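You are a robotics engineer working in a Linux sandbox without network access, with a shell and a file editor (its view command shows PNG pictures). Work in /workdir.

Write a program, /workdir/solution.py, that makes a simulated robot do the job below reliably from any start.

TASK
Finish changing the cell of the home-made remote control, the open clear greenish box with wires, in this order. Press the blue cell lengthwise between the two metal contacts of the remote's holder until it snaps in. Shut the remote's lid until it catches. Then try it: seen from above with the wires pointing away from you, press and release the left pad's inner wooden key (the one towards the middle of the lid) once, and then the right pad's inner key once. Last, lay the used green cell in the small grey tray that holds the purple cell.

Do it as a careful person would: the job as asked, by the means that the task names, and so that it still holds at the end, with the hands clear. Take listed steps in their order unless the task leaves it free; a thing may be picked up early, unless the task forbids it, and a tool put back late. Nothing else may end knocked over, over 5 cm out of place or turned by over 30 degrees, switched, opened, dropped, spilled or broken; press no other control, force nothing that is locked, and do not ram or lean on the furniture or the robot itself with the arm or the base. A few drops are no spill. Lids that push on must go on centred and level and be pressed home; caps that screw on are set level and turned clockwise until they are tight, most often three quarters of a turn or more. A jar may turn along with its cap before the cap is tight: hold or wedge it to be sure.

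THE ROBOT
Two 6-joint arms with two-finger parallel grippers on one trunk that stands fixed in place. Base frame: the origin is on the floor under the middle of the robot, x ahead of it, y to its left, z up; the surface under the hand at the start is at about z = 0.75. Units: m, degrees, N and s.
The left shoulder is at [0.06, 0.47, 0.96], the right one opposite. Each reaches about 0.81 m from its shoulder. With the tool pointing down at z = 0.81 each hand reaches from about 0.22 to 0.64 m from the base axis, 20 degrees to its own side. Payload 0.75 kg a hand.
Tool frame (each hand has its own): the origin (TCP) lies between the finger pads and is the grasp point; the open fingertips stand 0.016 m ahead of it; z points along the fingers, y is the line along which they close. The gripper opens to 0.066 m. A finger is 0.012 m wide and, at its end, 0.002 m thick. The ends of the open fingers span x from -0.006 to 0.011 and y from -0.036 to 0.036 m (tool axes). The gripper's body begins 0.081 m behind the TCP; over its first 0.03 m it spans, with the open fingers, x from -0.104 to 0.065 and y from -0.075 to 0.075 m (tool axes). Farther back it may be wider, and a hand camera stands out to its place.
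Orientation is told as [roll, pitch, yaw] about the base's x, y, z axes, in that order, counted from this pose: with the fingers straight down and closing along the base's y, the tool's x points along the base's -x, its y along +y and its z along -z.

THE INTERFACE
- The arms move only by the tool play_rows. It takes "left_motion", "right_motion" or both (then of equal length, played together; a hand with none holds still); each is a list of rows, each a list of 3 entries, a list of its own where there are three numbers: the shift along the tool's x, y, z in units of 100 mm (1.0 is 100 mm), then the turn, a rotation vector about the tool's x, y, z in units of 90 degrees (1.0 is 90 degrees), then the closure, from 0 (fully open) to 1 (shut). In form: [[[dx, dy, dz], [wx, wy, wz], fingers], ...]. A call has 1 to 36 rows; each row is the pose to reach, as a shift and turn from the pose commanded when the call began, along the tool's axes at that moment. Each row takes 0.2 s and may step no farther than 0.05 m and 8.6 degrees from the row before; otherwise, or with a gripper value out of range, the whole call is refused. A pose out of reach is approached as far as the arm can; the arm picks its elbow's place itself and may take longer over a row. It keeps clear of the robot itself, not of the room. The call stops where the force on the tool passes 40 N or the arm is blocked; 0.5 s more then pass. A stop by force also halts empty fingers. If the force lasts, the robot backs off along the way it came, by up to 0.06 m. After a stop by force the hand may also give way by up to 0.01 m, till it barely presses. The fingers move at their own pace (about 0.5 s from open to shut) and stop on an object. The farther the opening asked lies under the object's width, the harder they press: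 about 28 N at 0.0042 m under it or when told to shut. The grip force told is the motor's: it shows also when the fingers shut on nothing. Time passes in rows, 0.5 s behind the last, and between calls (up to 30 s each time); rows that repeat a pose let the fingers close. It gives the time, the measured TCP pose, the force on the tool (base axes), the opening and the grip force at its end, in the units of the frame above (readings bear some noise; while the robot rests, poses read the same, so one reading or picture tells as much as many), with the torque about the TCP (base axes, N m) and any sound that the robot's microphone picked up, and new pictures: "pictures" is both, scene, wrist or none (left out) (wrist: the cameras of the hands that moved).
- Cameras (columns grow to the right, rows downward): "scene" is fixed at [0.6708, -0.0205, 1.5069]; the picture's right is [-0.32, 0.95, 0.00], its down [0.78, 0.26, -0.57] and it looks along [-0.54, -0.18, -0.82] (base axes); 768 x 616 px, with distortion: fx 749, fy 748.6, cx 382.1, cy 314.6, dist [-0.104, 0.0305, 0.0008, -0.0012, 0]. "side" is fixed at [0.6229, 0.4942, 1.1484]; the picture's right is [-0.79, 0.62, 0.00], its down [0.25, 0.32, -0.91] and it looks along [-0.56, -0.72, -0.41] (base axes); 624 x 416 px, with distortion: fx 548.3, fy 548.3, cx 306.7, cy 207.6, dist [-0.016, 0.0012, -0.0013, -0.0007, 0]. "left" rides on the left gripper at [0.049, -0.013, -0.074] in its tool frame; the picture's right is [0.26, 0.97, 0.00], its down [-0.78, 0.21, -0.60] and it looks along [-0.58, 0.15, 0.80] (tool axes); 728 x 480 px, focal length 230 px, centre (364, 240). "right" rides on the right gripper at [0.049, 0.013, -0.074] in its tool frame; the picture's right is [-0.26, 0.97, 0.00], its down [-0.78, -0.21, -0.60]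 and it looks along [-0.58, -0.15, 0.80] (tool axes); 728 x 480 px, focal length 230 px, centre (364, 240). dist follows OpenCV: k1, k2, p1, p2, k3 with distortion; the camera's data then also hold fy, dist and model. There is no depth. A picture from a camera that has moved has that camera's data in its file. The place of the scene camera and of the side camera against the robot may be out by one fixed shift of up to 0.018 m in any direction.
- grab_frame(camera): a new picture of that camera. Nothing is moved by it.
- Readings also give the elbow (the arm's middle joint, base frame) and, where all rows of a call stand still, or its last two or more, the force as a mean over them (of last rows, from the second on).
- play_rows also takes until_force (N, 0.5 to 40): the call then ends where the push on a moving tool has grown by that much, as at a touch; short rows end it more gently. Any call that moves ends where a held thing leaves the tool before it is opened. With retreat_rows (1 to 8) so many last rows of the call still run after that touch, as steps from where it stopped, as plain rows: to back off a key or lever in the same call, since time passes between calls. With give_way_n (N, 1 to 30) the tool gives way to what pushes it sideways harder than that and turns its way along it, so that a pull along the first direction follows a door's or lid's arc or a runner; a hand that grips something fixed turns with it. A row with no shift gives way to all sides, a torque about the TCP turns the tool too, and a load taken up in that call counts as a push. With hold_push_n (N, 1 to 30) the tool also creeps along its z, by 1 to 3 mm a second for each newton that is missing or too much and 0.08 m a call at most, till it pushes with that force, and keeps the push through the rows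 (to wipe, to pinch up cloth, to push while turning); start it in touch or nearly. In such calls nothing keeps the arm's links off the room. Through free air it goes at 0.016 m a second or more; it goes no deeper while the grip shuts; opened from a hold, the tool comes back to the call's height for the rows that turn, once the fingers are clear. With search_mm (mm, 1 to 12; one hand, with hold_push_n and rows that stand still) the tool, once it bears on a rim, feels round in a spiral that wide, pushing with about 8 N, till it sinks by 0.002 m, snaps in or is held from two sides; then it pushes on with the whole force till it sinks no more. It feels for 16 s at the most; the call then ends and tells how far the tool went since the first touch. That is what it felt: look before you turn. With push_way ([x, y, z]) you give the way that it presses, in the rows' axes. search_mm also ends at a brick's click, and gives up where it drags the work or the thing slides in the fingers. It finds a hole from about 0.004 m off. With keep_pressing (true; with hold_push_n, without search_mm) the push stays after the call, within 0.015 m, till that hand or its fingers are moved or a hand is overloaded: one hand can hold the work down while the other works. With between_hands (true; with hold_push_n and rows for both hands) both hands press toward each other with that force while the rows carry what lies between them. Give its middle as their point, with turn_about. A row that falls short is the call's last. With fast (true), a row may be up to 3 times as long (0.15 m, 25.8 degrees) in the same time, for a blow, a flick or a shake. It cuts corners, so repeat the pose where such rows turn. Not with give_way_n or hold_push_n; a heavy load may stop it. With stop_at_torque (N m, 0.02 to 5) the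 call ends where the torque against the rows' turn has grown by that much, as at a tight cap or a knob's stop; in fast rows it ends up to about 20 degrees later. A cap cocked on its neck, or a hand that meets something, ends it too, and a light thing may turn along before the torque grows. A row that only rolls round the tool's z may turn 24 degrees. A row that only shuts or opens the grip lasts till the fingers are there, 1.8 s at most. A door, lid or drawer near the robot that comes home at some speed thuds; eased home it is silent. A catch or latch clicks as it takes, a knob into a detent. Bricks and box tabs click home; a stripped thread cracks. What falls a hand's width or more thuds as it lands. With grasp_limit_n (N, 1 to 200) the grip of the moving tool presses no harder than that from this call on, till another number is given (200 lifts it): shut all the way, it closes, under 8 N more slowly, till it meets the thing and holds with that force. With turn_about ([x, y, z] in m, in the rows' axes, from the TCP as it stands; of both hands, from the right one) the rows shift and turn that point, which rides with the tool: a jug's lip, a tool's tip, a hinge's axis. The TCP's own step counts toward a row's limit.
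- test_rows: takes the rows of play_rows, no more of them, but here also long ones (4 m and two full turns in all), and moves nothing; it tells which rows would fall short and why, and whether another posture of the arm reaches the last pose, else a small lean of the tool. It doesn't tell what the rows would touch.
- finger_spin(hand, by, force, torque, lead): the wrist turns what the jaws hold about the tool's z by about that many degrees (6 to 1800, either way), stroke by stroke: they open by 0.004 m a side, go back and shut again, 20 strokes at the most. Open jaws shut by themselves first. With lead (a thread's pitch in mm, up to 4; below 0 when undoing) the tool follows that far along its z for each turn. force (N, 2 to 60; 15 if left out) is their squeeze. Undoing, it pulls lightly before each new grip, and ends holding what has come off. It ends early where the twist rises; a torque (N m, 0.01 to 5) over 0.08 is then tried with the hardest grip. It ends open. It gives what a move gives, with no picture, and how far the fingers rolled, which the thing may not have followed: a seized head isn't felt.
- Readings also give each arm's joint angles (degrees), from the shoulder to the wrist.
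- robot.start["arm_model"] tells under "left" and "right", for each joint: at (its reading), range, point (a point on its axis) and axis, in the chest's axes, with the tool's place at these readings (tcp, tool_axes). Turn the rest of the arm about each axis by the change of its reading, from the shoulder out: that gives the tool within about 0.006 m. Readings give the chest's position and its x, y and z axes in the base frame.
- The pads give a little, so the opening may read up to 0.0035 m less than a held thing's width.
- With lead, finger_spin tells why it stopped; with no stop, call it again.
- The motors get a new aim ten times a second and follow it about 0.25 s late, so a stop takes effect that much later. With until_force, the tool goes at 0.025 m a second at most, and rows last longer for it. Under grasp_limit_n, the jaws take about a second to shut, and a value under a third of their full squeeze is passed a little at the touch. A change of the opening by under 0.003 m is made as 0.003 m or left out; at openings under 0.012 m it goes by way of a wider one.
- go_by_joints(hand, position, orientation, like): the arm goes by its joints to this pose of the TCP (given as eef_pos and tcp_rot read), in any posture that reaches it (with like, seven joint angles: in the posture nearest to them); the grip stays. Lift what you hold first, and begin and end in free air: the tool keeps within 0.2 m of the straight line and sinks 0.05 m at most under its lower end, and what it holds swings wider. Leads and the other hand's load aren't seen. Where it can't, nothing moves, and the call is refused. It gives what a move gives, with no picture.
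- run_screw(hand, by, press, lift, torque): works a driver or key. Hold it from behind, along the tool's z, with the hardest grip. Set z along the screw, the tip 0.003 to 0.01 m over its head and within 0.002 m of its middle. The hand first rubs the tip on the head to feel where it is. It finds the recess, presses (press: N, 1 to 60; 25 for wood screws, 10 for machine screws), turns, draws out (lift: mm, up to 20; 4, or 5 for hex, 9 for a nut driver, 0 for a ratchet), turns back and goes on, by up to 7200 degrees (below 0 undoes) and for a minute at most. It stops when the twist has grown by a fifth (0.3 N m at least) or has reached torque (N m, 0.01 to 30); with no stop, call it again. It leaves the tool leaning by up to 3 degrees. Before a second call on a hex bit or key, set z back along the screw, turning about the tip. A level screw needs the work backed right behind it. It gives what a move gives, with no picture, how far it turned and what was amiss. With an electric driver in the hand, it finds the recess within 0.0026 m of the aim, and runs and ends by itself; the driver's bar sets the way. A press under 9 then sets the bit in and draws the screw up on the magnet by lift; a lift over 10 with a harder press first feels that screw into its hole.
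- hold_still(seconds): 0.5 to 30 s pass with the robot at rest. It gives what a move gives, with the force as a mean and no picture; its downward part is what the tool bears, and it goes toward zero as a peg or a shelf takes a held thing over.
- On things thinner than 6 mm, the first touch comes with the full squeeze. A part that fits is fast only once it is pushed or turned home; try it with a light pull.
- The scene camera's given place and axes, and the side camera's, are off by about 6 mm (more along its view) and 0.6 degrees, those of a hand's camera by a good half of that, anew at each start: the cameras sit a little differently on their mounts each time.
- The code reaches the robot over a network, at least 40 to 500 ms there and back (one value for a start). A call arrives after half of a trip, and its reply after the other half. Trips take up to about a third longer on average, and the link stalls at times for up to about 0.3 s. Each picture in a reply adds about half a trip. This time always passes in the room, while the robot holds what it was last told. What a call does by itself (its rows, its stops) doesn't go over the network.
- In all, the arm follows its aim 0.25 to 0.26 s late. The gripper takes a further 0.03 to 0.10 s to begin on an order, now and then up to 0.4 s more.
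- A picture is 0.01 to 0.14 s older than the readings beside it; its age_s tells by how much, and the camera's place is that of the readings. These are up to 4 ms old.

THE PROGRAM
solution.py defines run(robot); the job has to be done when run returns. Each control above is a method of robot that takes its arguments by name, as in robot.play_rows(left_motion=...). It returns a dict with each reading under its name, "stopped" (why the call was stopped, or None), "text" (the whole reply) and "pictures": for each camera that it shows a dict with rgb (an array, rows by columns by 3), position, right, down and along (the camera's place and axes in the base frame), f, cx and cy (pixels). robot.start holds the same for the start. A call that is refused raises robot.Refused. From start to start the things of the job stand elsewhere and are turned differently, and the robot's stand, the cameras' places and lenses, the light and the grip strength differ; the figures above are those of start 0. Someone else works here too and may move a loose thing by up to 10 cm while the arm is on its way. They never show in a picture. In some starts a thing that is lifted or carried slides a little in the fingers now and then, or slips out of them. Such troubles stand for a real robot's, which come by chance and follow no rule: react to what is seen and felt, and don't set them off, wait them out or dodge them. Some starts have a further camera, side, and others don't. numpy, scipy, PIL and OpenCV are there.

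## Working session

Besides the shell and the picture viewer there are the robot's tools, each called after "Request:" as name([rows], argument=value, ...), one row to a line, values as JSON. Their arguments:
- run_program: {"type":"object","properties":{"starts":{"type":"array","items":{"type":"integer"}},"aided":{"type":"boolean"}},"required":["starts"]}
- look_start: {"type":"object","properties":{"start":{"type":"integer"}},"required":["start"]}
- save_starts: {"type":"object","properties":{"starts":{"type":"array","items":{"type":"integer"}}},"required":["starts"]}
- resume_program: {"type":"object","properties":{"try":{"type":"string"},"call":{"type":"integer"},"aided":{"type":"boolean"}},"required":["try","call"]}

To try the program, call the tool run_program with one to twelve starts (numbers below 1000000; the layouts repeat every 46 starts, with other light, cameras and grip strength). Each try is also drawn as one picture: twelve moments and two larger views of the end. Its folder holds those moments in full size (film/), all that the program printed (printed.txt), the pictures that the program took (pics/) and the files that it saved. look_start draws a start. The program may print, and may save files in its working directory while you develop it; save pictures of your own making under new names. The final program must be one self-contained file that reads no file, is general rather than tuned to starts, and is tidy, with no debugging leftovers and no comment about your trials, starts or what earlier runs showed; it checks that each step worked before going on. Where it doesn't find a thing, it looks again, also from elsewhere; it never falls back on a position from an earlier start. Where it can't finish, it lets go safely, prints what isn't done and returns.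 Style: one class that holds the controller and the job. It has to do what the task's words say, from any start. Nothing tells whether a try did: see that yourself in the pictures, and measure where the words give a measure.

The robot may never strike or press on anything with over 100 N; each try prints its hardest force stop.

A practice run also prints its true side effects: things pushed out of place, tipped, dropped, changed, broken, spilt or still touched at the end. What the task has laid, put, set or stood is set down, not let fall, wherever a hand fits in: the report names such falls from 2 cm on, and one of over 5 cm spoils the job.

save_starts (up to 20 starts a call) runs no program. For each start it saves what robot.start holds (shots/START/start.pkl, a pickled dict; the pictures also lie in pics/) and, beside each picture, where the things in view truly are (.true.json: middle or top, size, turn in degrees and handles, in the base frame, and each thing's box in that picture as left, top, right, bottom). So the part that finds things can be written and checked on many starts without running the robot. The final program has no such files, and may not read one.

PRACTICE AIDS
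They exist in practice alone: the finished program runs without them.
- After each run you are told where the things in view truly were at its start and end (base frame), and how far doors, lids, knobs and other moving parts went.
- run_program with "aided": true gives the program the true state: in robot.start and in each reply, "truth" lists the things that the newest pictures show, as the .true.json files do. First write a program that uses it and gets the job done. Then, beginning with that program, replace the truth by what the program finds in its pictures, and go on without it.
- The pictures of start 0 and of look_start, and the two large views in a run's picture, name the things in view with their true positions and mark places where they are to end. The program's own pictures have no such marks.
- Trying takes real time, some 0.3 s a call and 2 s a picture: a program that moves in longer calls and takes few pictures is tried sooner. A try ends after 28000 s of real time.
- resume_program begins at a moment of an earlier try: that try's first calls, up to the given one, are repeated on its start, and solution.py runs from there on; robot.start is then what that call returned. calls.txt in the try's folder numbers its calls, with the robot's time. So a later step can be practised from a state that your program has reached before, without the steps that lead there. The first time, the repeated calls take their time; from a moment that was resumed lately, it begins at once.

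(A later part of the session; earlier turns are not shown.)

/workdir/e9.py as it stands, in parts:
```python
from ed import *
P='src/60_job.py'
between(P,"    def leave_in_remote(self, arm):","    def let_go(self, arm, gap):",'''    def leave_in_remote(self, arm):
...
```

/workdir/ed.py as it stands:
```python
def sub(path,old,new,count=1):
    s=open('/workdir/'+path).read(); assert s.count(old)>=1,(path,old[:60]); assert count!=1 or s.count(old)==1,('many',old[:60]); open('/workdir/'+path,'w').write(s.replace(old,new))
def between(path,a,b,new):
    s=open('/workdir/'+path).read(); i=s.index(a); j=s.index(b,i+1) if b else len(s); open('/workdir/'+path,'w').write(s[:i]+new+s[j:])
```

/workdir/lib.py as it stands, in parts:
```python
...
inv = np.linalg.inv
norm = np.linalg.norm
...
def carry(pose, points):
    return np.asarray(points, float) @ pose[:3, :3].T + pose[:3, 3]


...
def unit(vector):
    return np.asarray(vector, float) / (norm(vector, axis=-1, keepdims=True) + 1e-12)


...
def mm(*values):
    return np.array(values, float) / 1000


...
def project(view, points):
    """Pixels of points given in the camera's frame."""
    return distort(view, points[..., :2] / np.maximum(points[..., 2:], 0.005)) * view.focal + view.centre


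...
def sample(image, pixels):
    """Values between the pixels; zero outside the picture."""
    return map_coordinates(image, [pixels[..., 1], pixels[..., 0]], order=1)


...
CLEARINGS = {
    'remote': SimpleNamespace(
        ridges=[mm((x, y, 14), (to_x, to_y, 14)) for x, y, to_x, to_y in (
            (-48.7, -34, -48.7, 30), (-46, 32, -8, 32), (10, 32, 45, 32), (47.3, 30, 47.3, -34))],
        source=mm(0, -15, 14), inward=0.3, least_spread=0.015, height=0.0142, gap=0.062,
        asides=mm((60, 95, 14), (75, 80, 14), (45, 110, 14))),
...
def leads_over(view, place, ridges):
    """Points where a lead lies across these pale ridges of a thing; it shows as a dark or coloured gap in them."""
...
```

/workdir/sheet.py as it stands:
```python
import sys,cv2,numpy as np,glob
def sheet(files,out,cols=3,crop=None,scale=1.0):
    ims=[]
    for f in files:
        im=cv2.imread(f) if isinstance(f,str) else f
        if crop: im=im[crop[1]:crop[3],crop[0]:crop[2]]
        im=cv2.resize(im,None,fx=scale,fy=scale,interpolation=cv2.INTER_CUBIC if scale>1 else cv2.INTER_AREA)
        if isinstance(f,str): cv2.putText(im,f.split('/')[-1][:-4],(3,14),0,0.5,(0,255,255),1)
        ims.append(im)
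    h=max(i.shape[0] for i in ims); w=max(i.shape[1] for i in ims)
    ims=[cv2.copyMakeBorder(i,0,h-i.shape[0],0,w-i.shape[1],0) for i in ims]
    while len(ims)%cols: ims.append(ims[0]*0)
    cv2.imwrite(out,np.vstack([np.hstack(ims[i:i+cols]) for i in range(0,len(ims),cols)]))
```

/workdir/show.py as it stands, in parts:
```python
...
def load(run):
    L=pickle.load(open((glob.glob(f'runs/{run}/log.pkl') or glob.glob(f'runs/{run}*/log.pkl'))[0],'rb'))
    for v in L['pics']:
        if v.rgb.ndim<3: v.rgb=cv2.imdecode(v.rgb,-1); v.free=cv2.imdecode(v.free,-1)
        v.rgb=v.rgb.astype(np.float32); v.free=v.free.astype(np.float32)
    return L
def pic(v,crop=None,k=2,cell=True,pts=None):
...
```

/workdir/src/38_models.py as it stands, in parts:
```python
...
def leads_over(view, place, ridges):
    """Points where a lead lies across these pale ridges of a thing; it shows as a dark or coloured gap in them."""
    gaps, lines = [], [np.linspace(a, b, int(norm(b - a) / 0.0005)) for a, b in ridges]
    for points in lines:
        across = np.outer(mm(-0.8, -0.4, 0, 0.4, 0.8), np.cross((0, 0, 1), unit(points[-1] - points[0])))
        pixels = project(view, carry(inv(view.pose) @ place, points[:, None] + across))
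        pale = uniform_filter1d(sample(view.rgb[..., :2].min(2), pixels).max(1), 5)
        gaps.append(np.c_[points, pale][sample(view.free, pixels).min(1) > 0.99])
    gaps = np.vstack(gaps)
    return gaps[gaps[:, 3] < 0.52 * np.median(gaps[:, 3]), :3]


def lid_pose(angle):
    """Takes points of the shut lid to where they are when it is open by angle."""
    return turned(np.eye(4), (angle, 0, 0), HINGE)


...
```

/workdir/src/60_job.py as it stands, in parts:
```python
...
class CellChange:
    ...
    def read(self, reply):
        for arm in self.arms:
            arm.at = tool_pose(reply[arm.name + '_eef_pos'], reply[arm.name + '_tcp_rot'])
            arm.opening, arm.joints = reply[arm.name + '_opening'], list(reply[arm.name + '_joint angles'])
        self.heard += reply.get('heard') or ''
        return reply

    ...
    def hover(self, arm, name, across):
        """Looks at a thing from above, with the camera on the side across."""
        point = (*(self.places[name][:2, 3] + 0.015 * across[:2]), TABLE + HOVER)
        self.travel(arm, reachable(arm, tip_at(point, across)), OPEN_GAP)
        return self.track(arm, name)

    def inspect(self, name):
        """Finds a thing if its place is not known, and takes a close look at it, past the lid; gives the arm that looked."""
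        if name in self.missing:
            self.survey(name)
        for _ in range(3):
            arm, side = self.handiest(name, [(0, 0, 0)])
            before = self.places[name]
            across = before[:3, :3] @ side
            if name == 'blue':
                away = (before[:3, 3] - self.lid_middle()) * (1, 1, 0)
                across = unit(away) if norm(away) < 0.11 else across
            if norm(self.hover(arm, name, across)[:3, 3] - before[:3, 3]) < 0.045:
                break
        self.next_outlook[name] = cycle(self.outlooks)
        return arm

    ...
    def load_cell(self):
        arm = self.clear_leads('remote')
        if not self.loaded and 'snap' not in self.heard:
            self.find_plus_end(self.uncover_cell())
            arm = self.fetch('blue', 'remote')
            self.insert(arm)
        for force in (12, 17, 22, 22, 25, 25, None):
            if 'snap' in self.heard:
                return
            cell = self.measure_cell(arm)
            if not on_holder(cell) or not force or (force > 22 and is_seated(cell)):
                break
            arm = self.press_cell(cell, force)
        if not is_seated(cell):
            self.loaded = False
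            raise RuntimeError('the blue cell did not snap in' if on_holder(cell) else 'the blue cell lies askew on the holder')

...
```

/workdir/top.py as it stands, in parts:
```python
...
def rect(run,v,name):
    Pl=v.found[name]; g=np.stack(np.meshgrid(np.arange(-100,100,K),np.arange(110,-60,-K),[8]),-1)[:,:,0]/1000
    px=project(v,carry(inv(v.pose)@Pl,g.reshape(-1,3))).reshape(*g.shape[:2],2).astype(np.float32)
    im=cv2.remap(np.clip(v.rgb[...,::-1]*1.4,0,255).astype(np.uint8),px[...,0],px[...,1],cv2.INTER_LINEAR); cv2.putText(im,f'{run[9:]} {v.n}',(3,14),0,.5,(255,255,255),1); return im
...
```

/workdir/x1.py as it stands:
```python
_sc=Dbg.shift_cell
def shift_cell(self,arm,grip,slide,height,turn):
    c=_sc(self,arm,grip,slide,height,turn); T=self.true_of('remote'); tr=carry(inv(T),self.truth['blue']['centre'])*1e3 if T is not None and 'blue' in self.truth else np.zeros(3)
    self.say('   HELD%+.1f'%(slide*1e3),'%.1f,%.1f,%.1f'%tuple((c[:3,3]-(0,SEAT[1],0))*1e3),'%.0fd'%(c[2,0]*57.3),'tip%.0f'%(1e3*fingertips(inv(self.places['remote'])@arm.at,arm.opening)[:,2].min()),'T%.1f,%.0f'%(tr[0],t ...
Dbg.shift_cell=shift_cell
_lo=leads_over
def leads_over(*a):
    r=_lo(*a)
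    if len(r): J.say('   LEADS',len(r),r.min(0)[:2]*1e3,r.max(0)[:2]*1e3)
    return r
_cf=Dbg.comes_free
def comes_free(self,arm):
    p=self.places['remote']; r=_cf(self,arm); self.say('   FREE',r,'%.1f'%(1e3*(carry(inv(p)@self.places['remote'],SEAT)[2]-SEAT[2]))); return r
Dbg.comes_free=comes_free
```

View /workdir/v/a.png

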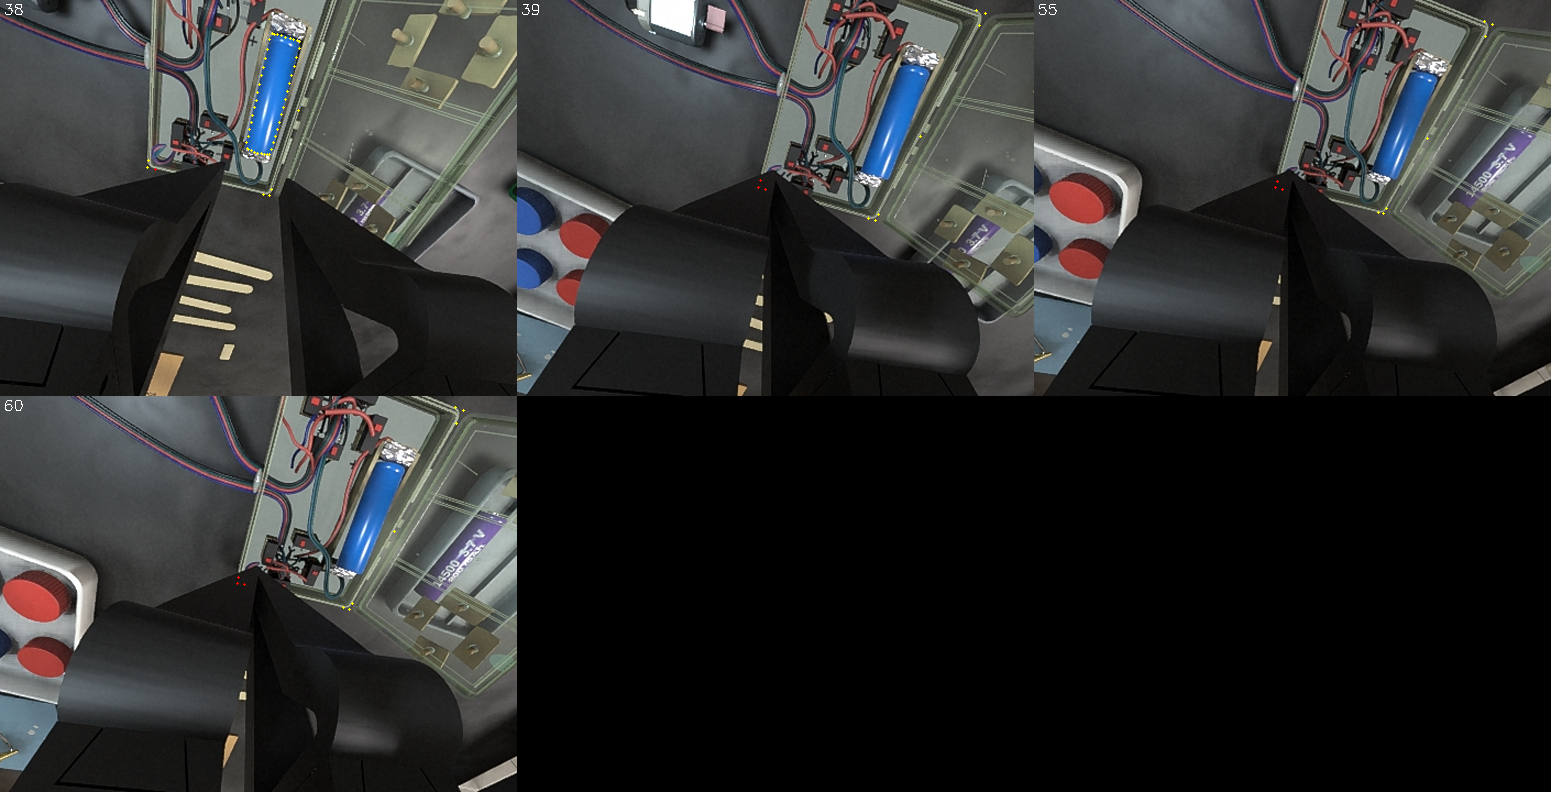

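```bash
cd /workdir && for f in runs/06[0-9]_start*/log.txt runs/07[0-9]_start*/log.txt runs/080_start*/log.txt; do awk -v f=$f '/^ *insert/{s=s" |"} /^ *press_cell/{p=1} /^ *press_lid/{p=0} /   push/{if(p){s=s" "$2 (($4!=0&&$4!="-0.0"&&$4!="0.0")?"s":"") ($3~/snap/?"*":"")}} END{print s}' $f; done | sort | uniq -c | sort -rn
```

```text
     69  | 12*
     23  | 12 17*
      2  | | 12 17*
      2  | 12s 17s 22s*
      2  15s 22s*
      2  15s 22s 30s
      1  | | | | | 12*
      1  | | | | 12s*
      1  | | 12s 17s 22s | 12 17*
      1  | 12s 17s*
      1  | 12s 17s 22s 22s*
      1  | 12s 17s 22s 22s 25s 25s | 12*
      1  15s*
      1  15s 22s 12s*
      1  12s 17s*
      1  12s 17s 22s 22s 25s*
      1 
```

```bash
cd /workdir && python - <<'E'
from ed import sub
sub('src/60_job.py','(12, 17, 22, 22, 25, 25, None)','(12, 17, 22, 22, 25, None)')
E
grep -n "LEADS\|pull_lead\|FREE\|SETBACK\|push\|raise_lid\|swing_lid\|^insert\|inspect remote" runs/080_start307/log.txt | cut -c1-120 | head -60; cat top2.py
```

```text
6:inspect remote t=23/12
27:insert right t=58/35
103:   FREE True -0.1
114:   push 12 '' 0.0 lean 9
125:   push 17 'snap' -0.0 lean 13
126:inspect remote t=190/171
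128:   LEADS 26 [-48.7  27. ] [-36.9  32. ]
129:pull_lead remote t=200/176
138:   FREE True 0.5
139:inspect remote t=234/209
141:raise_lid right t=240/213
146:swing_lid right t=261/226
155:   push 10 '' 0 lean 14
160:   push 16 '' 0 lean 7
165:   push 22 '' 0 lean 7
166:SETBACK 315.7 RuntimeError('the lid did not catch')
168:inspect remote t=319/272
175:   push 10 '' 0 lean 7
181:   push 16 '' 0 lean 6
186:   push 22 '' 0 lean 6
187:SETBACK 360.5 RuntimeError('the lid did not catch')
189:inspect remote t=364/300
195:   push 10 '' 0 lean 6
200:   push 16 '' 0 lean 6
205:   push 22 '' 0 lean 6
206:SETBACK 405.1 RuntimeError('the lid did not catch')
208:inspect remote t=409/333
214:   push 10 '' 0 lean 6
219:   push 16 '' 0 lean 6
224:   push 22 '' 0 lean 6
225:SETBACK 451.0 RuntimeError('the lid did not catch')
227:inspect remote t=455/362
233:   push 10 '' 0 lean 6
238:   push 16 '' 0 lean 6
243:   push 22 '' 0 lean 6
244:SETBACK 495.6 RuntimeError('the lid did not catch')
246:inspect remote t=499/401
253:   push 10 '' 0 lean 6
258:   push 16 '' 0 lean 6
263:   push 22 '' 0 lean 6
264:SETBACK 540.2 RuntimeError('the lid did not catch')
266:inspect remote t=544/442
272:   push 10 '' 0 lean 6
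277:   push 16 '' 0 lean 6
282:   push 22 '' 0 lean 6
283:SETBACK 584.8 RuntimeError('the lid did not catch')
285:inspect remote t=588/487
291:   push 10 '' 0 lean 6
296:   push 16 '' 0 lean 6
301:   push 22 '' 0 lean 6
302:SETBACK 628.8 RuntimeError('the lid did not catch')
305:inspect remote t=632/529
312:   push 10 '' 0 lean 6
317:   push 16 '' 0 lean 6
322:   push 22 '' 0 lean 6
323:SETBACK 673.3 RuntimeError('the lid did not catch')
from show import *
exec(open('top.py').read().split('for d in')[0])
for run in sys.argv[1:]:
    P=load(run)['pics']; vs=[v for v in P if v.tag=='inspect' and 'remote' in v.found and v.lid>1]
    vs=[v for v in vs if not any(w.n==v.n+1 for w in vs)]
    row=[rect(run,v,'remote') for v in vs][:6]; ims+=row+[row[0]*0]*(6-len(row))
sheet(ims,'v/a.png',6)
```

```bash
cd /workdir && sed -n 126,170p runs/080_start307/log.txt | cut -c1-150 | grep -v "     move"; cat top.py; python - <<'E'
from show import *
exec(open('top.py').read().split('for d in')[0])
run='080_start307'; P=load(run)['pics']
vs=[v for v in P if v.tag=='inspect' and 'remote' in v.found][:6]
print([v.n for v in vs])
sheet([cv2.resize(rect(run,v,'remote'),None,fx=1.6,fy=1.6) for v in vs],'v/a.png',3)
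E
```

```text
inspect remote t=190/171
   62 right remote [0.14, 0.62] 1.3s d[  5.8 -10.1  -1.8] tip[-12.5  -0.7 107.3] lid 125 rc [469 -43] 103
   LEADS 26 [-48.7  27. ] [-36.9  32. ]
pull_lead remote t=200/176
   63 right remote [0.69] 0.1s d[-4.8  6.  -0.9] tip[-43.3  23.3  76.1] lid 125 rc [469 -43] 103
   64 right remote [0.73] 0.1s d[-1.8  2.1  0.2] tip[-40.8  25.   43.8] lid 125 rc [469 -43] 103
   65 right remote [0.72] 0.2s d[-0.9  1.2  0.5] tip[-39.5  26.1  25.7] lid 125 rc [469 -43] 103
   66 right remote [0.7] 0.3s d[-0.4  0.6 -0.5] tip[-38.8  25.7  14.7] lid 125 rc [469 -43] 103
  !! 219.1 stopped in row 2 (right hand): the held thing left the tool; the commanded pose is now the measured one {'stopped in row 2 (right hand)': '
   67 right remote [0.58] 0.1s d[ 7.5 -3.2 -3.9] tip[-35.2  33.1  25.6] lid 125 rc [476 -46] 101
   FREE True 0.5
inspect remote t=234/209
   68 right remote [0.02, 0.87] 1.3s d[-15.7 -41.5   1. ] tip[  9.3 -28.3 105.9] lid 125 rc [453 -77] 108
raise_lid right t=240/213
   69 right remote [0.77] 0.1s d[1.2 0.5 1.5] tip[  1.6 -58.8 107.7] lid 125 rc [453 -77] 108
   70 right remote [0.75] 0.2s d[-1.3  1.9 -0.3] tip[ -0.7 -67.1  80.7] lid 125 rc [453 -77] 108
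   71 right remote [0.73] 0.1s d[-1.5  2.1 -0.1] tip[  0.  -72.6  46. ] lid 125 rc [453 -77] 108
swing_lid right t=261/226
   72 right remote [0.75] 0.1s d[-5.3 -5.9  1.1] tip[  7.5 -33.6 105.2] lid 91 rc [444 -80] 107
   73 right remote [0.73] 0.1s d[-2.7  0.5 -1.4] tip[  0.1 -30.1  77.4] lid 76 rc [444 -80] 107
   74 right remote [0.6] 0.2s d[-0.6  1.2  1.6] tip[ 0.3 -2.5 61.7] lid 48 rc [444 -80] 107
   75 right remote [0.65] 0.1s d[-1.4  2.1  1.7] tip[ 0.8 17.9 36.4] lid 19 rc [444 -80] 107
press_lid right 10 t=277/239
   76 right remote [0.46, 0.62] 2.3s d[-1.  -1.4  7. ] tip[ 1.4 32.7 48.2] lid 19 rc [444 -80] 107
   77 right remote [0.61] 0.1s d[ 0.2 -1.  -2.6] tip[ 0.8 24.5 45.8] lid 19 rc [444 -80] 107
   78 right remote [0.6] 0.1s d[-0.5  1.2  0.4] tip[-2.5 24.5 30.5] lid 19 rc [444 -80] 107
   push 10 '' 0 lean 14
press_lid right 16 t=291/249
   79 right remote [0.75] 0.1s d[ 2.6 -1.8 -5.8] tip[ 3.2 17.  69.4] lid 4 rc [444 -80] 107
   80 right remote [0.71] 0.1s d[-1.   3.2  0.3] tip[-2.9 24.6 42.9] lid 4 rc [444 -80] 107
   81 right remote [0.68] 0.1s d[-0.8  1.   0.7] tip[-1.2 25.9 28.5] lid 4 rc [444 -80] 107
   push 16 '' 0 lean 7
press_lid right 22 t=304/256
   82 right remote [0.73] 0.1s d[ 2.6 -2.3 -1.4] tip[ 2.1 24.8 64.1] lid 3 rc [444 -80] 107
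   83 right remote [0.72] 0.1s d[-1.1  1.8  0.2] tip[-2.  24.1 39.8] lid 3 rc [444 -80] 107
   84 right remote [0.69] 0.1s d[-0.7  0.6  0.5] tip[-1.9 24.6 29.6] lid 3 rc [444 -80] 107
   push 22 '' 0 lean 7
SETBACK 315.7 RuntimeError('the lid did not catch')
recover t=316/263
inspect remote t=319/272
   86 right remote [0.77] 0.1s d[ 2.  -6.2 -2.5] tip[-18.    3.4 103.7] lid 3 rc [444 -79] 107
press_lid right 10 t=325/274
from show import *
ims=[]; K=.8
def rect(run,v,name):
    Pl=v.found[name]; g=np.stack(np.meshgrid(np.arange(-100,100,K),np.arange(110,-60,-K),[8]),-1)[:,:,0]/1000
    px=project(v,carry(inv(v.pose)@Pl,g.reshape(-1,3))).reshape(*g.shape[:2],2).astype(np.float32)
    im=cv2.remap(np.clip(v.rgb[...,::-1]*1.4,0,255).astype(np.uint8),px[...,0],px[...,1],cv2.INTER_LINEAR); cv2.putText(im,f'{run[9:]} {v.n}',(3,14),0,.5,(255,255,255),1); return im
for d in sorted(glob.glob(f'runs/{sys.argv[1]}*')):
    run=d[5:]; P=load(run)['pics']; row=[]
    for name in ('remote','tray'):
        vs=[v for v in P if v.tag=='inspect' and name in v.found and (v.lid>1 or name=='tray')]
        vs=[v for v in vs if not any(w.n==v.n+1 for w in vs)]
        row+=[rect(run,v,name) for v in (vs[1:] if name=='remote' else vs[-1:])]
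    row=row[-5:]; ims+=row+[row[0]*0]*(5-len(row))
sheet(ims,'v/a.png',5)
[5, 62, 68, 86, 97, 108]
```

View /workdir/v/a.png

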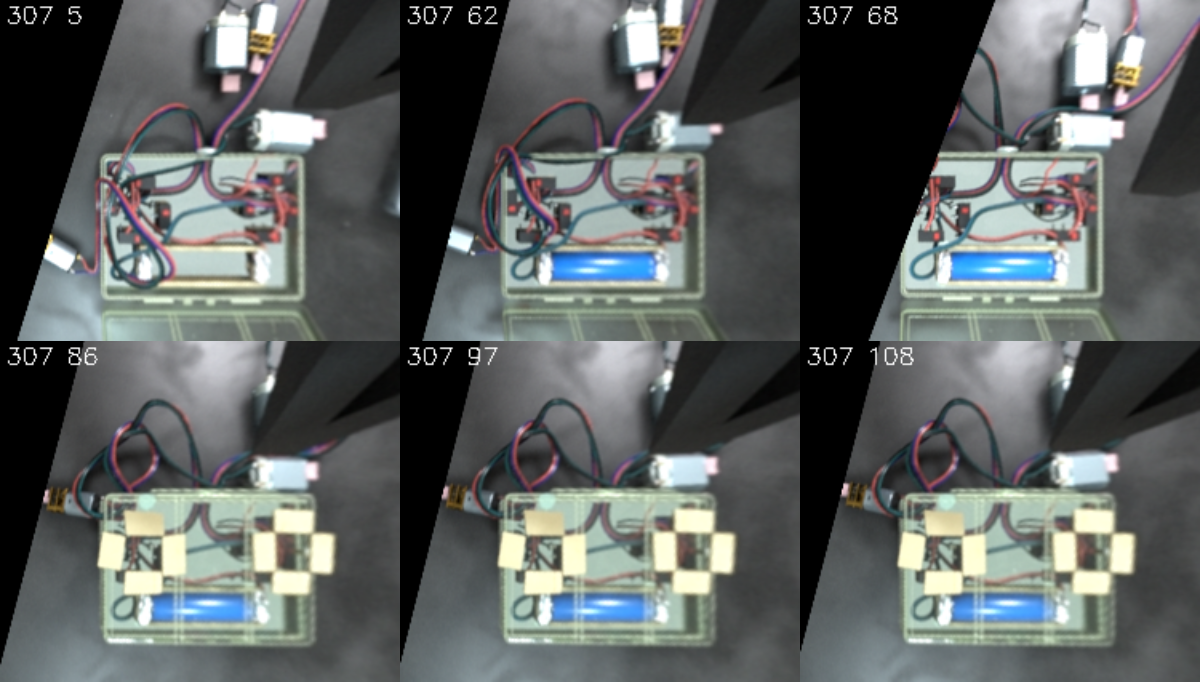

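```bash
cd /workdir && cat > t2.py <<'E'
from show import *
ims=[]
for run,n in [a.split(':') for a in sys.argv[1:]]:
    v=load(run)['pics'][int(n)]; P=v.found['remote']; c=project(v,carry(inv(v.pose)@P,mm((0,0,14))))[0].astype(int)
    pts=np.vstack([np.linspace(a,b,12) for a,b in CLEARINGS['remote'].ridges])
    print(run,n,len(leads_over(v,P,CLEARINGS['remote'].ridges)))
    im=pic(v,(c[0]-110,c[1]-110,c[0]+110,c[1]+110),3,False,carry(P,pts)); im=np.clip(im*1.3,0,255).astype(np.uint8)
    o=np.zeros((660,660,3),np.uint8); o[:im.shape[0],:im.shape[1]]=im; ims.append(o)
sheet(ims,'v/a.png',2)
E
python t2.py 080_start307:5 080_start307:68 080_start307:69 080_start307:72
```

```text
080_start307 5 0
080_start307 68 0
080_start307 69 7
080_start307 72 7
```

View /workdir/v/a.png

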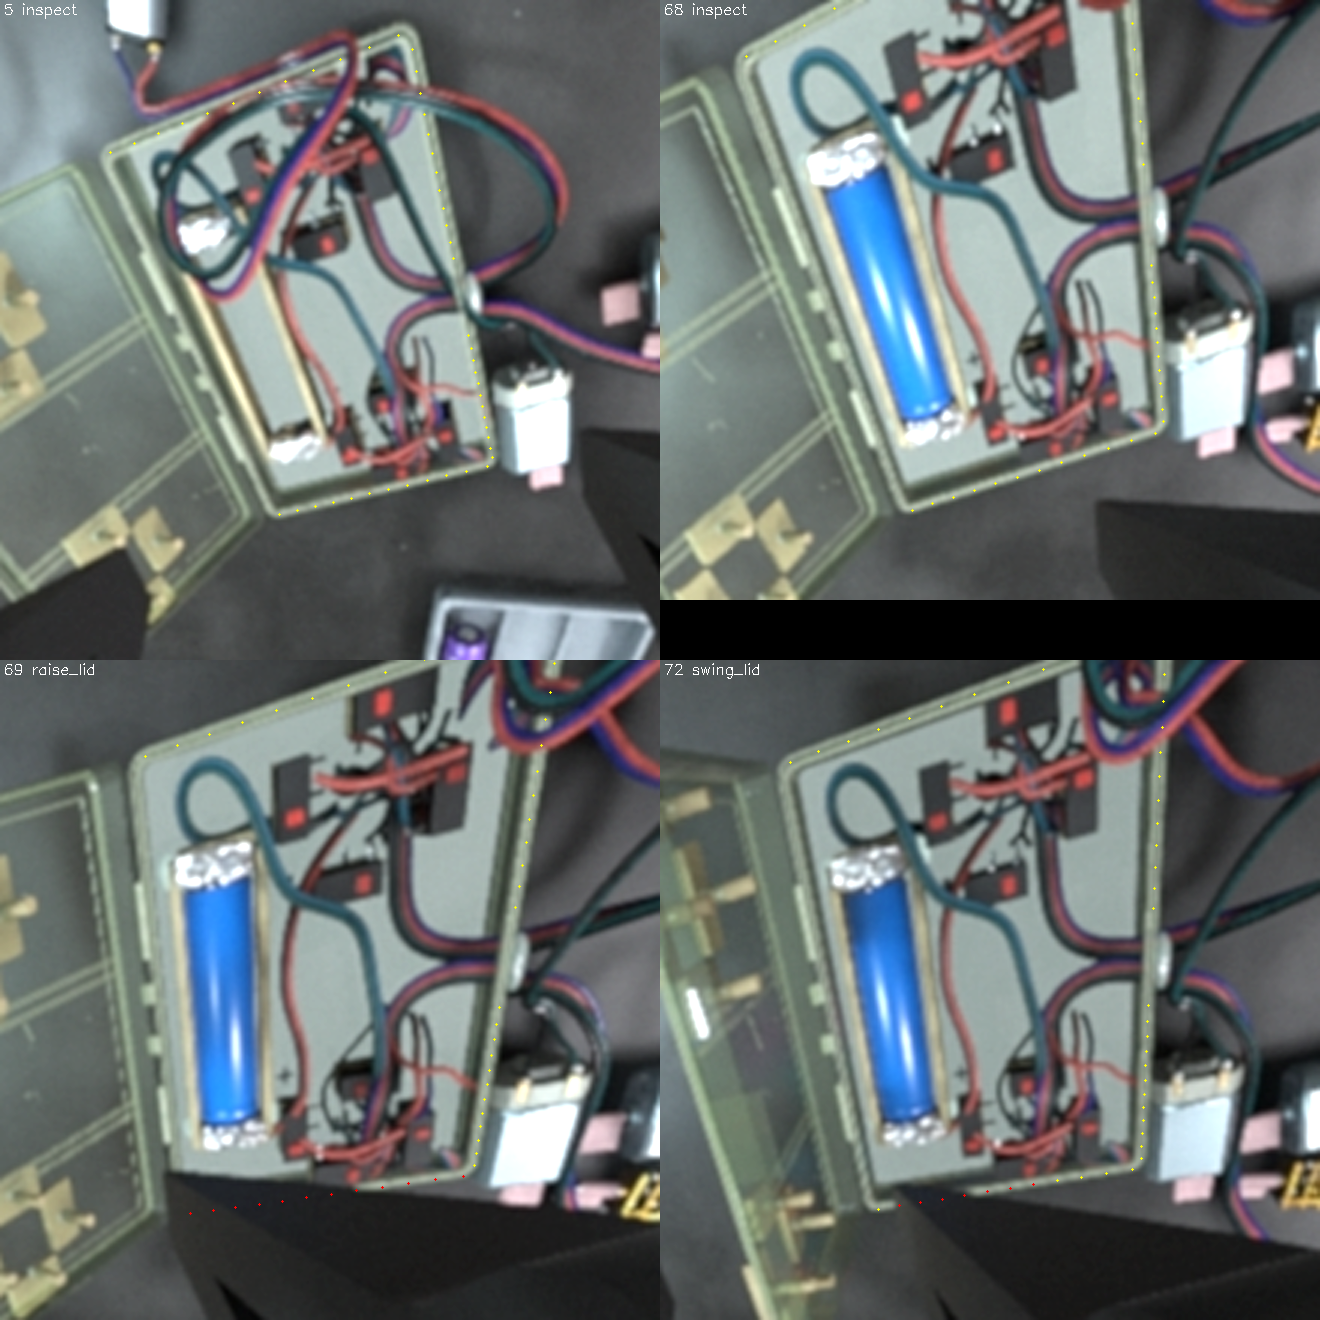

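```bash
cd /workdir && cat > mkleads.py <<'E'
from show import *
out=[]
for d in sorted(glob.glob('runs/07[1-9]_start*')+glob.glob('runs/080_start*')+glob.glob('runs/06[5-9]_start*')):
    try: L=pickle.load(open(d+'/log.pkl','rb'))
    except Exception: continue
    P=L['pics']
    for name in ('remote','tray'):
        vs=[v for v in P if v.tag=='inspect' and name in v.found and (v.lid>2 or name=='tray')]
        for v in vs:
            if not any(w.n==v.n+1 for w in vs): out.append((d[5:],name,v))
pickle.dump(out,open('leadviews.pkl','wb')); print(len(out))
E
python mkleads.py
cat > t3.py <<'E'
from show import *
V=pickle.load(open('leadviews.pkl','rb'))
def prof(view,place,ridges):
    rgb=[];pts=[]
    for a,b in ridges:
        points=np.linspace(a,b,int(norm(b-a)/0.0005))
        across=np.outer(mm(-0.8,-0.4,0,0.4,0.8),np.cross((0,0,1),unit(b-a)))
        pixels=project(view,carry(inv(view.pose)@place,points[:,None]+across))
        rgb.append(np.stack([sample(view.rgb[...,k],pixels) for k in range(3)],-1)); pts.append(np.c_[points,sample(view.free,pixels).min(1)>0.99])
    return rgb,np.vstack(pts)
R=[]
for run,name,v in V:
    v.rgb=cv2.imdecode(v.rgb,-1).astype(np.float32); v.free=cv2.imdecode(v.free,-1).astype(np.float32)
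    rgb,pts=prof(v,v.found[name],CLEARINGS[name].ridges); R.append((run,name,v.n,rgb,pts)); v.rgb=v.free=None
pickle.dump(R,open('leadprof.pkl','wb'))
E
python t3.py
cat > t4.py <<'E'
from show import *
R=pickle.load(open('leadprof.pkl','rb'))
def old(rgb,ok):
    p=np.concatenate([uniform_filter1d(r[...,:2].min(2).max(1),5) for r in rgb])[ok]; return p/np.median(p)
def new(rgb,ok,w=1.0):
    a=np.concatenate(rgb); ref=np.median(a[ok].max(1),axis=0); c=a/ref
    p=(c.min(2)-w*np.ptp(c,axis=2)).max(1); p=uniform_filter1d(p,5)[ok]; return p/np.median(p)
rows=[]
for run,name,n,rgb,pts in R:
    ok=pts[:,3]>0; lay=int(run.split('start')[1])%46
    if ok.sum()<10: print(run,name,n,'unseen'); continue
    rows.append((name,lay in(9,22,31),run,n,np.sort(old(rgb,ok))[1],np.sort(new(rgb,ok))[1],ok.mean()))
for name in('remote','tray'):
    print(name,'normal',sum(r[0]==name and not r[1] for r in rows))
    for r in sorted([r for r in rows if r[0]==name and not r[1]],key=lambda r:r[5])[:10]: print('   %s %d old %.2f new %.2f seen %.2f'%r[2:])
    print(name,'lead')
    print(' | '.join('%s:%d %.2f %.2f %.2f'%((r[2].replace('start',''),)+r[3:]) for r in sorted([r for r in rows if r[0]==name and r[1]],key=lambda r:r[5]) if r[4]>0.4))
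E
python t4.py
```

```text
422
remote normal 190
   075_start159 5 old 0.76 new 0.71 seen 1.00
   078_start201 5 old 0.79 new 0.72 seen 1.00
   078_start187 32 old 0.79 new 0.72 seen 1.00
   068_start80 5 old 0.84 new 0.74 seen 1.00
   075_start163 146 old 0.77 new 0.74 seen 0.97
   075_start163 142 old 0.77 new 0.74 seen 1.00
   080_start214 5 old 0.82 new 0.75 seen 1.00
   075_start154 5 old 0.78 new 0.75 seen 1.00
   077_start187 44 old 0.79 new 0.75 seen 1.00
   078_start201 36 old 0.82 new 0.76 seen 1.00
remote lead
079_331:64 0.42 0.19 0.97 | 071_261:5 0.40 0.20 1.00 | 079_353:5 0.43 0.24 1.00 | 080_399:5 0.46 0.26 1.00 | 079_399:5 0.42 0.26 1.00 | 071_193:38 0.45 0.29 0.99 | 079_307:29 0.45 0.30 1.00 | 079_160:12 0.42 0.30 1.00 | 071_147:55 0.46 0.31 0.98 | 079_307:39 0.43 0.31 1.00 | 071_193:75 0.44 0.33 1.00 | 079_307:35 0.59 0.35 1.00 | 080_307:5 0.58 0.41 1.00 | 079_307:5 0.61 0.45 1.00 | 079_445:129 0.51 0.51 1.00 | 079_399:14 0.58 0.54 1.00 | 079_399:119 0.58 0.57 1.00 | 079_399:129 0.59 0.57 1.00 | 079_399:114 0.63 0.58 1.00 | 079_399:124 0.56 0.60 1.00 | 079_399:94 0.58 0.61 1.00 | 079_307:151 0.71 0.61 0.79 | 079_399:109 0.61 0.62 1.00 | 079_399:104 0.58 0.63 1.00 | 079_399:89 0.64 0.64 1.00 | 079_399:99 0.59 0.65 1.00 | 079_252:46 0.68 0.65 1.00 | 080_252:18 0.72 0.69 1.00 | 079_160:45 0.77 0.70 1.00 | 080_252:43 0.71 0.70 1.00 | 071_193:81 0.59 0.71 0.90 | 079_252:19 0.71 0.72 1.00 | 079_344:46 0.76 0.73 1.00 | 079_331:70 0.80 0.75 0.96 | 079_331:18 0.79 0.75 0.93 | 079_344:19 0.76 0.76 0.96 | 079_298:17 0.76 0.76 1.00 | 071_206:14 0.78 0.76 1.00 | 079_239:51 0.86 0.76 0.91 | 079_147:11 0.84 0.77 0.91 | 071_193:44 0.82 0.78 0.96 | 079_445:164 0.86 0.78 1.00 | 071_206:47 0.79 0.79 1.00 | 071_147:92 0.84 0.80 1.00 | 079_298:44 0.84 0.80 1.00 | 071_147:61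 0.84 0.80 0.95 | 079_239:12 0.83 0.81 1.00 | 080_239:48 0.85 0.81 1.00 | 079_160:19 0.83 0.81 0.96 | 079_353:48 0.90 0.82 1.00 | 079_147:42 0.87 0.82 0.95 | 079_445:43 0.84 0.82 1.00 | 080_239:11 0.85 0.82 1.00 | 079_445:32 0.87 0.82 1.00 | 071_193:11 0.83 0.82 1.00 | 071_147:17 0.83 0.83 1.00 | 079_445:81 0.84 0.83 1.00 | 079_445:40 0.86 0.84 1.00 | 079_445:46 0.84 0.84 1.00 | 079_445:100 0.87 0.84 1.00 | 071_215:41 0.85 0.84 1.00 | 079_307:107 0.87 0.85 1.00 | 079_445:70 0.89 0.85 1.00 | 079_445:29 0.88 0.85 1.00 | 079_307:86 0.88 0.86 1.00 | 079_445:35 0.85 0.86 1.00 | 079_307:62 0.93 0.86 1.00 | 079_307:185 0.88 0.86 1.00 | 071_261:22 0.86 0.87 1.00 | 079_285:66 0.89 0.87 0.93 | 080_399:53 0.89 0.87 1.00 | 071_261:50 0.89 0.87 1.00 | 080_307:68 0.94 0.88 0.70 | 079_285:11 0.89 0.88 1.00 | 080_399:11 0.88 0.88 0.82 | 079_353:12 0.92 0.88 0.77 | 071_215:13 0.92 0.91 0.79
tray normal 95
   074_start145 75 old 0.65 new 0.16 seen 1.00
   074_start145 64 old 0.25 new 0.22 seen 1.00
   074_start145 70 old 0.27 new 0.23 seen 1.00
   076_start191 73 old 0.65 new 0.65 seen 1.00
   071_start99 59 old 0.72 new 0.73 seen 1.00
   078_start195 71 old 0.80 new 0.79 seen 1.00
   075_start152 49 old 0.83 new 0.82 seen 1.00
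   080_start214 51 old 0.82 new 0.82 seen 1.00
   074_start149 54 old 0.83 new 0.83 seen 1.00
   074_start146 54 old 0.84 new 0.83 seen 1.00
tray lead
079_331:88 0.44 0.19 1.00 | 080_239:65 0.56 0.21 1.00 | 079_285:84 0.46 0.23 1.00 | 080_239:70 0.54 0.28 1.00 | 071_147:109 0.53 0.33 1.00 | 079_147:59 0.47 0.34 1.00 | 079_239:68 0.59 0.35 1.00 | 079_239:73 0.59 0.44 1.00 | 079_285:95 0.64 0.66 1.00 | 079_239:86 0.75 0.75 1.00 | 079_147:70 0.86 0.85 1.00 | 071_215:59 0.86 0.85 1.00 | 079_160:62 0.86 0.85 1.00 | 071_261:67 0.87 0.86 1.00 | 080_399:70 0.87 0.86 1.00 | 079_298:61 0.87 0.87 1.00 | 079_353:71 0.89 0.89 1.00 | 079_252:70 0.87 0.89 1.00 | 079_331:99 0.92 0.90 1.00 | 080_252:63 0.90 0.90 1.00 | 071_206:67 0.91 0.90 1.00 | 079_445:184 0.91 0.91 1.00 | 079_307:203 0.92 0.91 1.00 | 079_344:63 0.92 0.91 1.00 | 079_252:87 0.93 0.91 1.00 | 080_252:68 0.94 0.93 1.00
```

```bash
cd /workdir && python - <<'E'
from ed import sub
s=open('src/38_models.py').read()
a=s.index("    gaps, lines = [], [np.linspace"); b=s.index("def lid_pose")
s=s[:a]+'''    lines = [np.linspace(a, b, int(norm(b - a) / 0.0005)) for a, b in ridges]
    strips = np.vstack([line[:, None] + np.outer(mm(-0.8, -0.4, 0, 0.4, 0.8), np.cross((0, 0, 1), unit(line[-1] - line[0])))
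                        for line in lines])
    pixels = project(view, carry(inv(view.pose) @ place, strips))
    seen = sample(view.free, pixels).min(1) > 0.99
    rgb = np.stack([sample(view.rgb[..., k], pixels) for k in range(3)], -1)[seen]
    rgb /= np.median(rgb.max(1), axis=0)
    pale = uniform_filter1d((rgb.min(2) - np.ptp(rgb, axis=2)).max(1), 5)
    return np.vstack(lines)[seen][pale < 0.55 * np.median(pale)]


'''+s[b:]
open('src/38_models.py','w').write(s)
sub('src/60_job.py',"if norm(self.hover(arm, name, across)[:3, 3] - before[:3, 3]) < 0.045:","if norm(self.hover(arm, name, across)[:2, 3] - before[:2, 3]) < 0.022:")
E
./build.sh dbg.py x1.py; cat > t5.py <<'E'
from show import *
V=pickle.load(open('leadviews.pkl','rb')); o=[]
for run,name,v in V:
    v.rgb=cv2.imdecode(v.rgb,-1).astype(np.float32); v.free=cv2.imdecode(v.free,-1).astype(np.float32)
    c=leads_over(v,v.found[name],CLEARINGS[name].ridges); v.rgb=v.free=None
    if len(c)>1: o.append(f"{run.replace('start','')}({int(run.split('start')[1])%46}):{v.n} {name[0]} {len(c)} {(c.min(0)[:2]*1e3).round().astype(int)}{(c.max(0)[:2]*1e3).round().astype(int)}")
print('\n'.join(o))
E
python t5.py
```

```text
071_147(9):5 r 8 [-49 -34][-49 -30]
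071_147(9):11 r 17 [-49  24][-41  32]
071_147(9):55 r 13 [-49  -1][-27  32]
071_147(9):109 t 10 [-14  11][-10  11]
071_193(9):5 r 31 [-49 -34][-49  30]
071_193(9):38 r 31 [-49  12][-49  27]
071_193(9):75 r 13 [-49  -5][-26  32]
071_206(22):7 r 47 [34  2][47 32]
071_215(31):5 r 6 [-49  20][-49  22]
071_261(31):5 r 9 [-49  20][-37  32]
071_261(31):13 r 39 [-49  21][-22  32]
074_145(7):64 t 11 [ 15 -11][ 20 -11]
074_145(7):70 t 17 [ 14 -11][21 11]
074_145(7):75 t 9 [-18 -11][-14 -11]
079_147(9):5 r 8 [-49 -34][-49 -30]
079_147(9):59 t 13 [-13  11][-7 11]
079_160(22):6 r 45 [34  2][47 32]
079_160(22):12 r 36 [ 32 -19][47 32]
079_239(9):5 r 13 [-49 -34][-43  32]
079_239(9):45 r 16 [-49 -11][-19  32]
079_239(9):68 t 5 [-21  11][-19  11]
079_239(9):73 t 4 [-21  11][-19  11]
079_252(22):5 r 48 [35  2][47 32]
079_252(22):11 r 31 [ 29 -25][47 32]
079_285(9):5 r 12 [-49 -34][-44  32]
079_285(9):59 r 21 [-49   9][-34  32]
079_285(9):84 t 13 [-10  11][-4 11]
079_298(22):9 r 42 [34  2][47 32]
079_307(31):5 r 3 [-49  20][-49  21]
079_307(31):29 r 25 [-49 -11][-32  32]
079_307(31):35 r 14 [-49  -9][-49  22]
079_307(31):39 r 22 [-49 -10][-31  32]
079_307(31):54 r 28 [-49 -19][-36  32]
079_331(9):6 r 29 [-49 -34][-49  29]
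079_331(9):12 r 21 [-49  21][-36  32]
079_331(9):64 r 16 [-49 -14][-23  32]
079_331(9):88 t 15 [-18  11][-11  11]
079_344(22):5 r 46 [34  2][47 32]
079_344(22):12 r 34 [ 27 -25][47 32]
079_353(31):5 r 4 [-49  20][-49  22]
079_353(31):39 r 25 [-37  32][-8 32]
079_399(31):5 r 11 [-49  20][-36  32]
079_399(31):14 r 2 [-21  32][-21  32]
079_399(31):70 r 78 [-49  -8][-14  32]
079_399(31):77 r 72 [-49  25][-12  32]
079_445(31):5 r 5 [-49  20][-49  22]
079_445(31):13 r 27 [-38  32][-24  32]
079_445(31):19 r 18 [-44  32][-12  32]
079_445(31):129 r 4 [-35  32][22 32]
079_445(31):142 r 43 [-20   0][47 32]
079_445(31):154 r 48 [-22  -6][47 32]
080_239(9):5 r 12 [-49 -34][-44  32]
080_239(9):42 r 21 [-49   3][-25  32]
080_239(9):65 t 8 [-21  11][-17  11]
080_239(9):70 t 6 [-21  11][-18  11]
080_252(22):5 r 46 [35  1][47 32]
080_252(22):11 r 27 [ 27 -23][47 32]
080_307(31):5 r 4 [-49  20][-49  21]
080_307(31):62 r 30 [-49 -13][-36  32]
080_399(31):5 r 11 [-49  20][-36  32]
080_399(31):45 r 28 [-49  13][-38  32]
```

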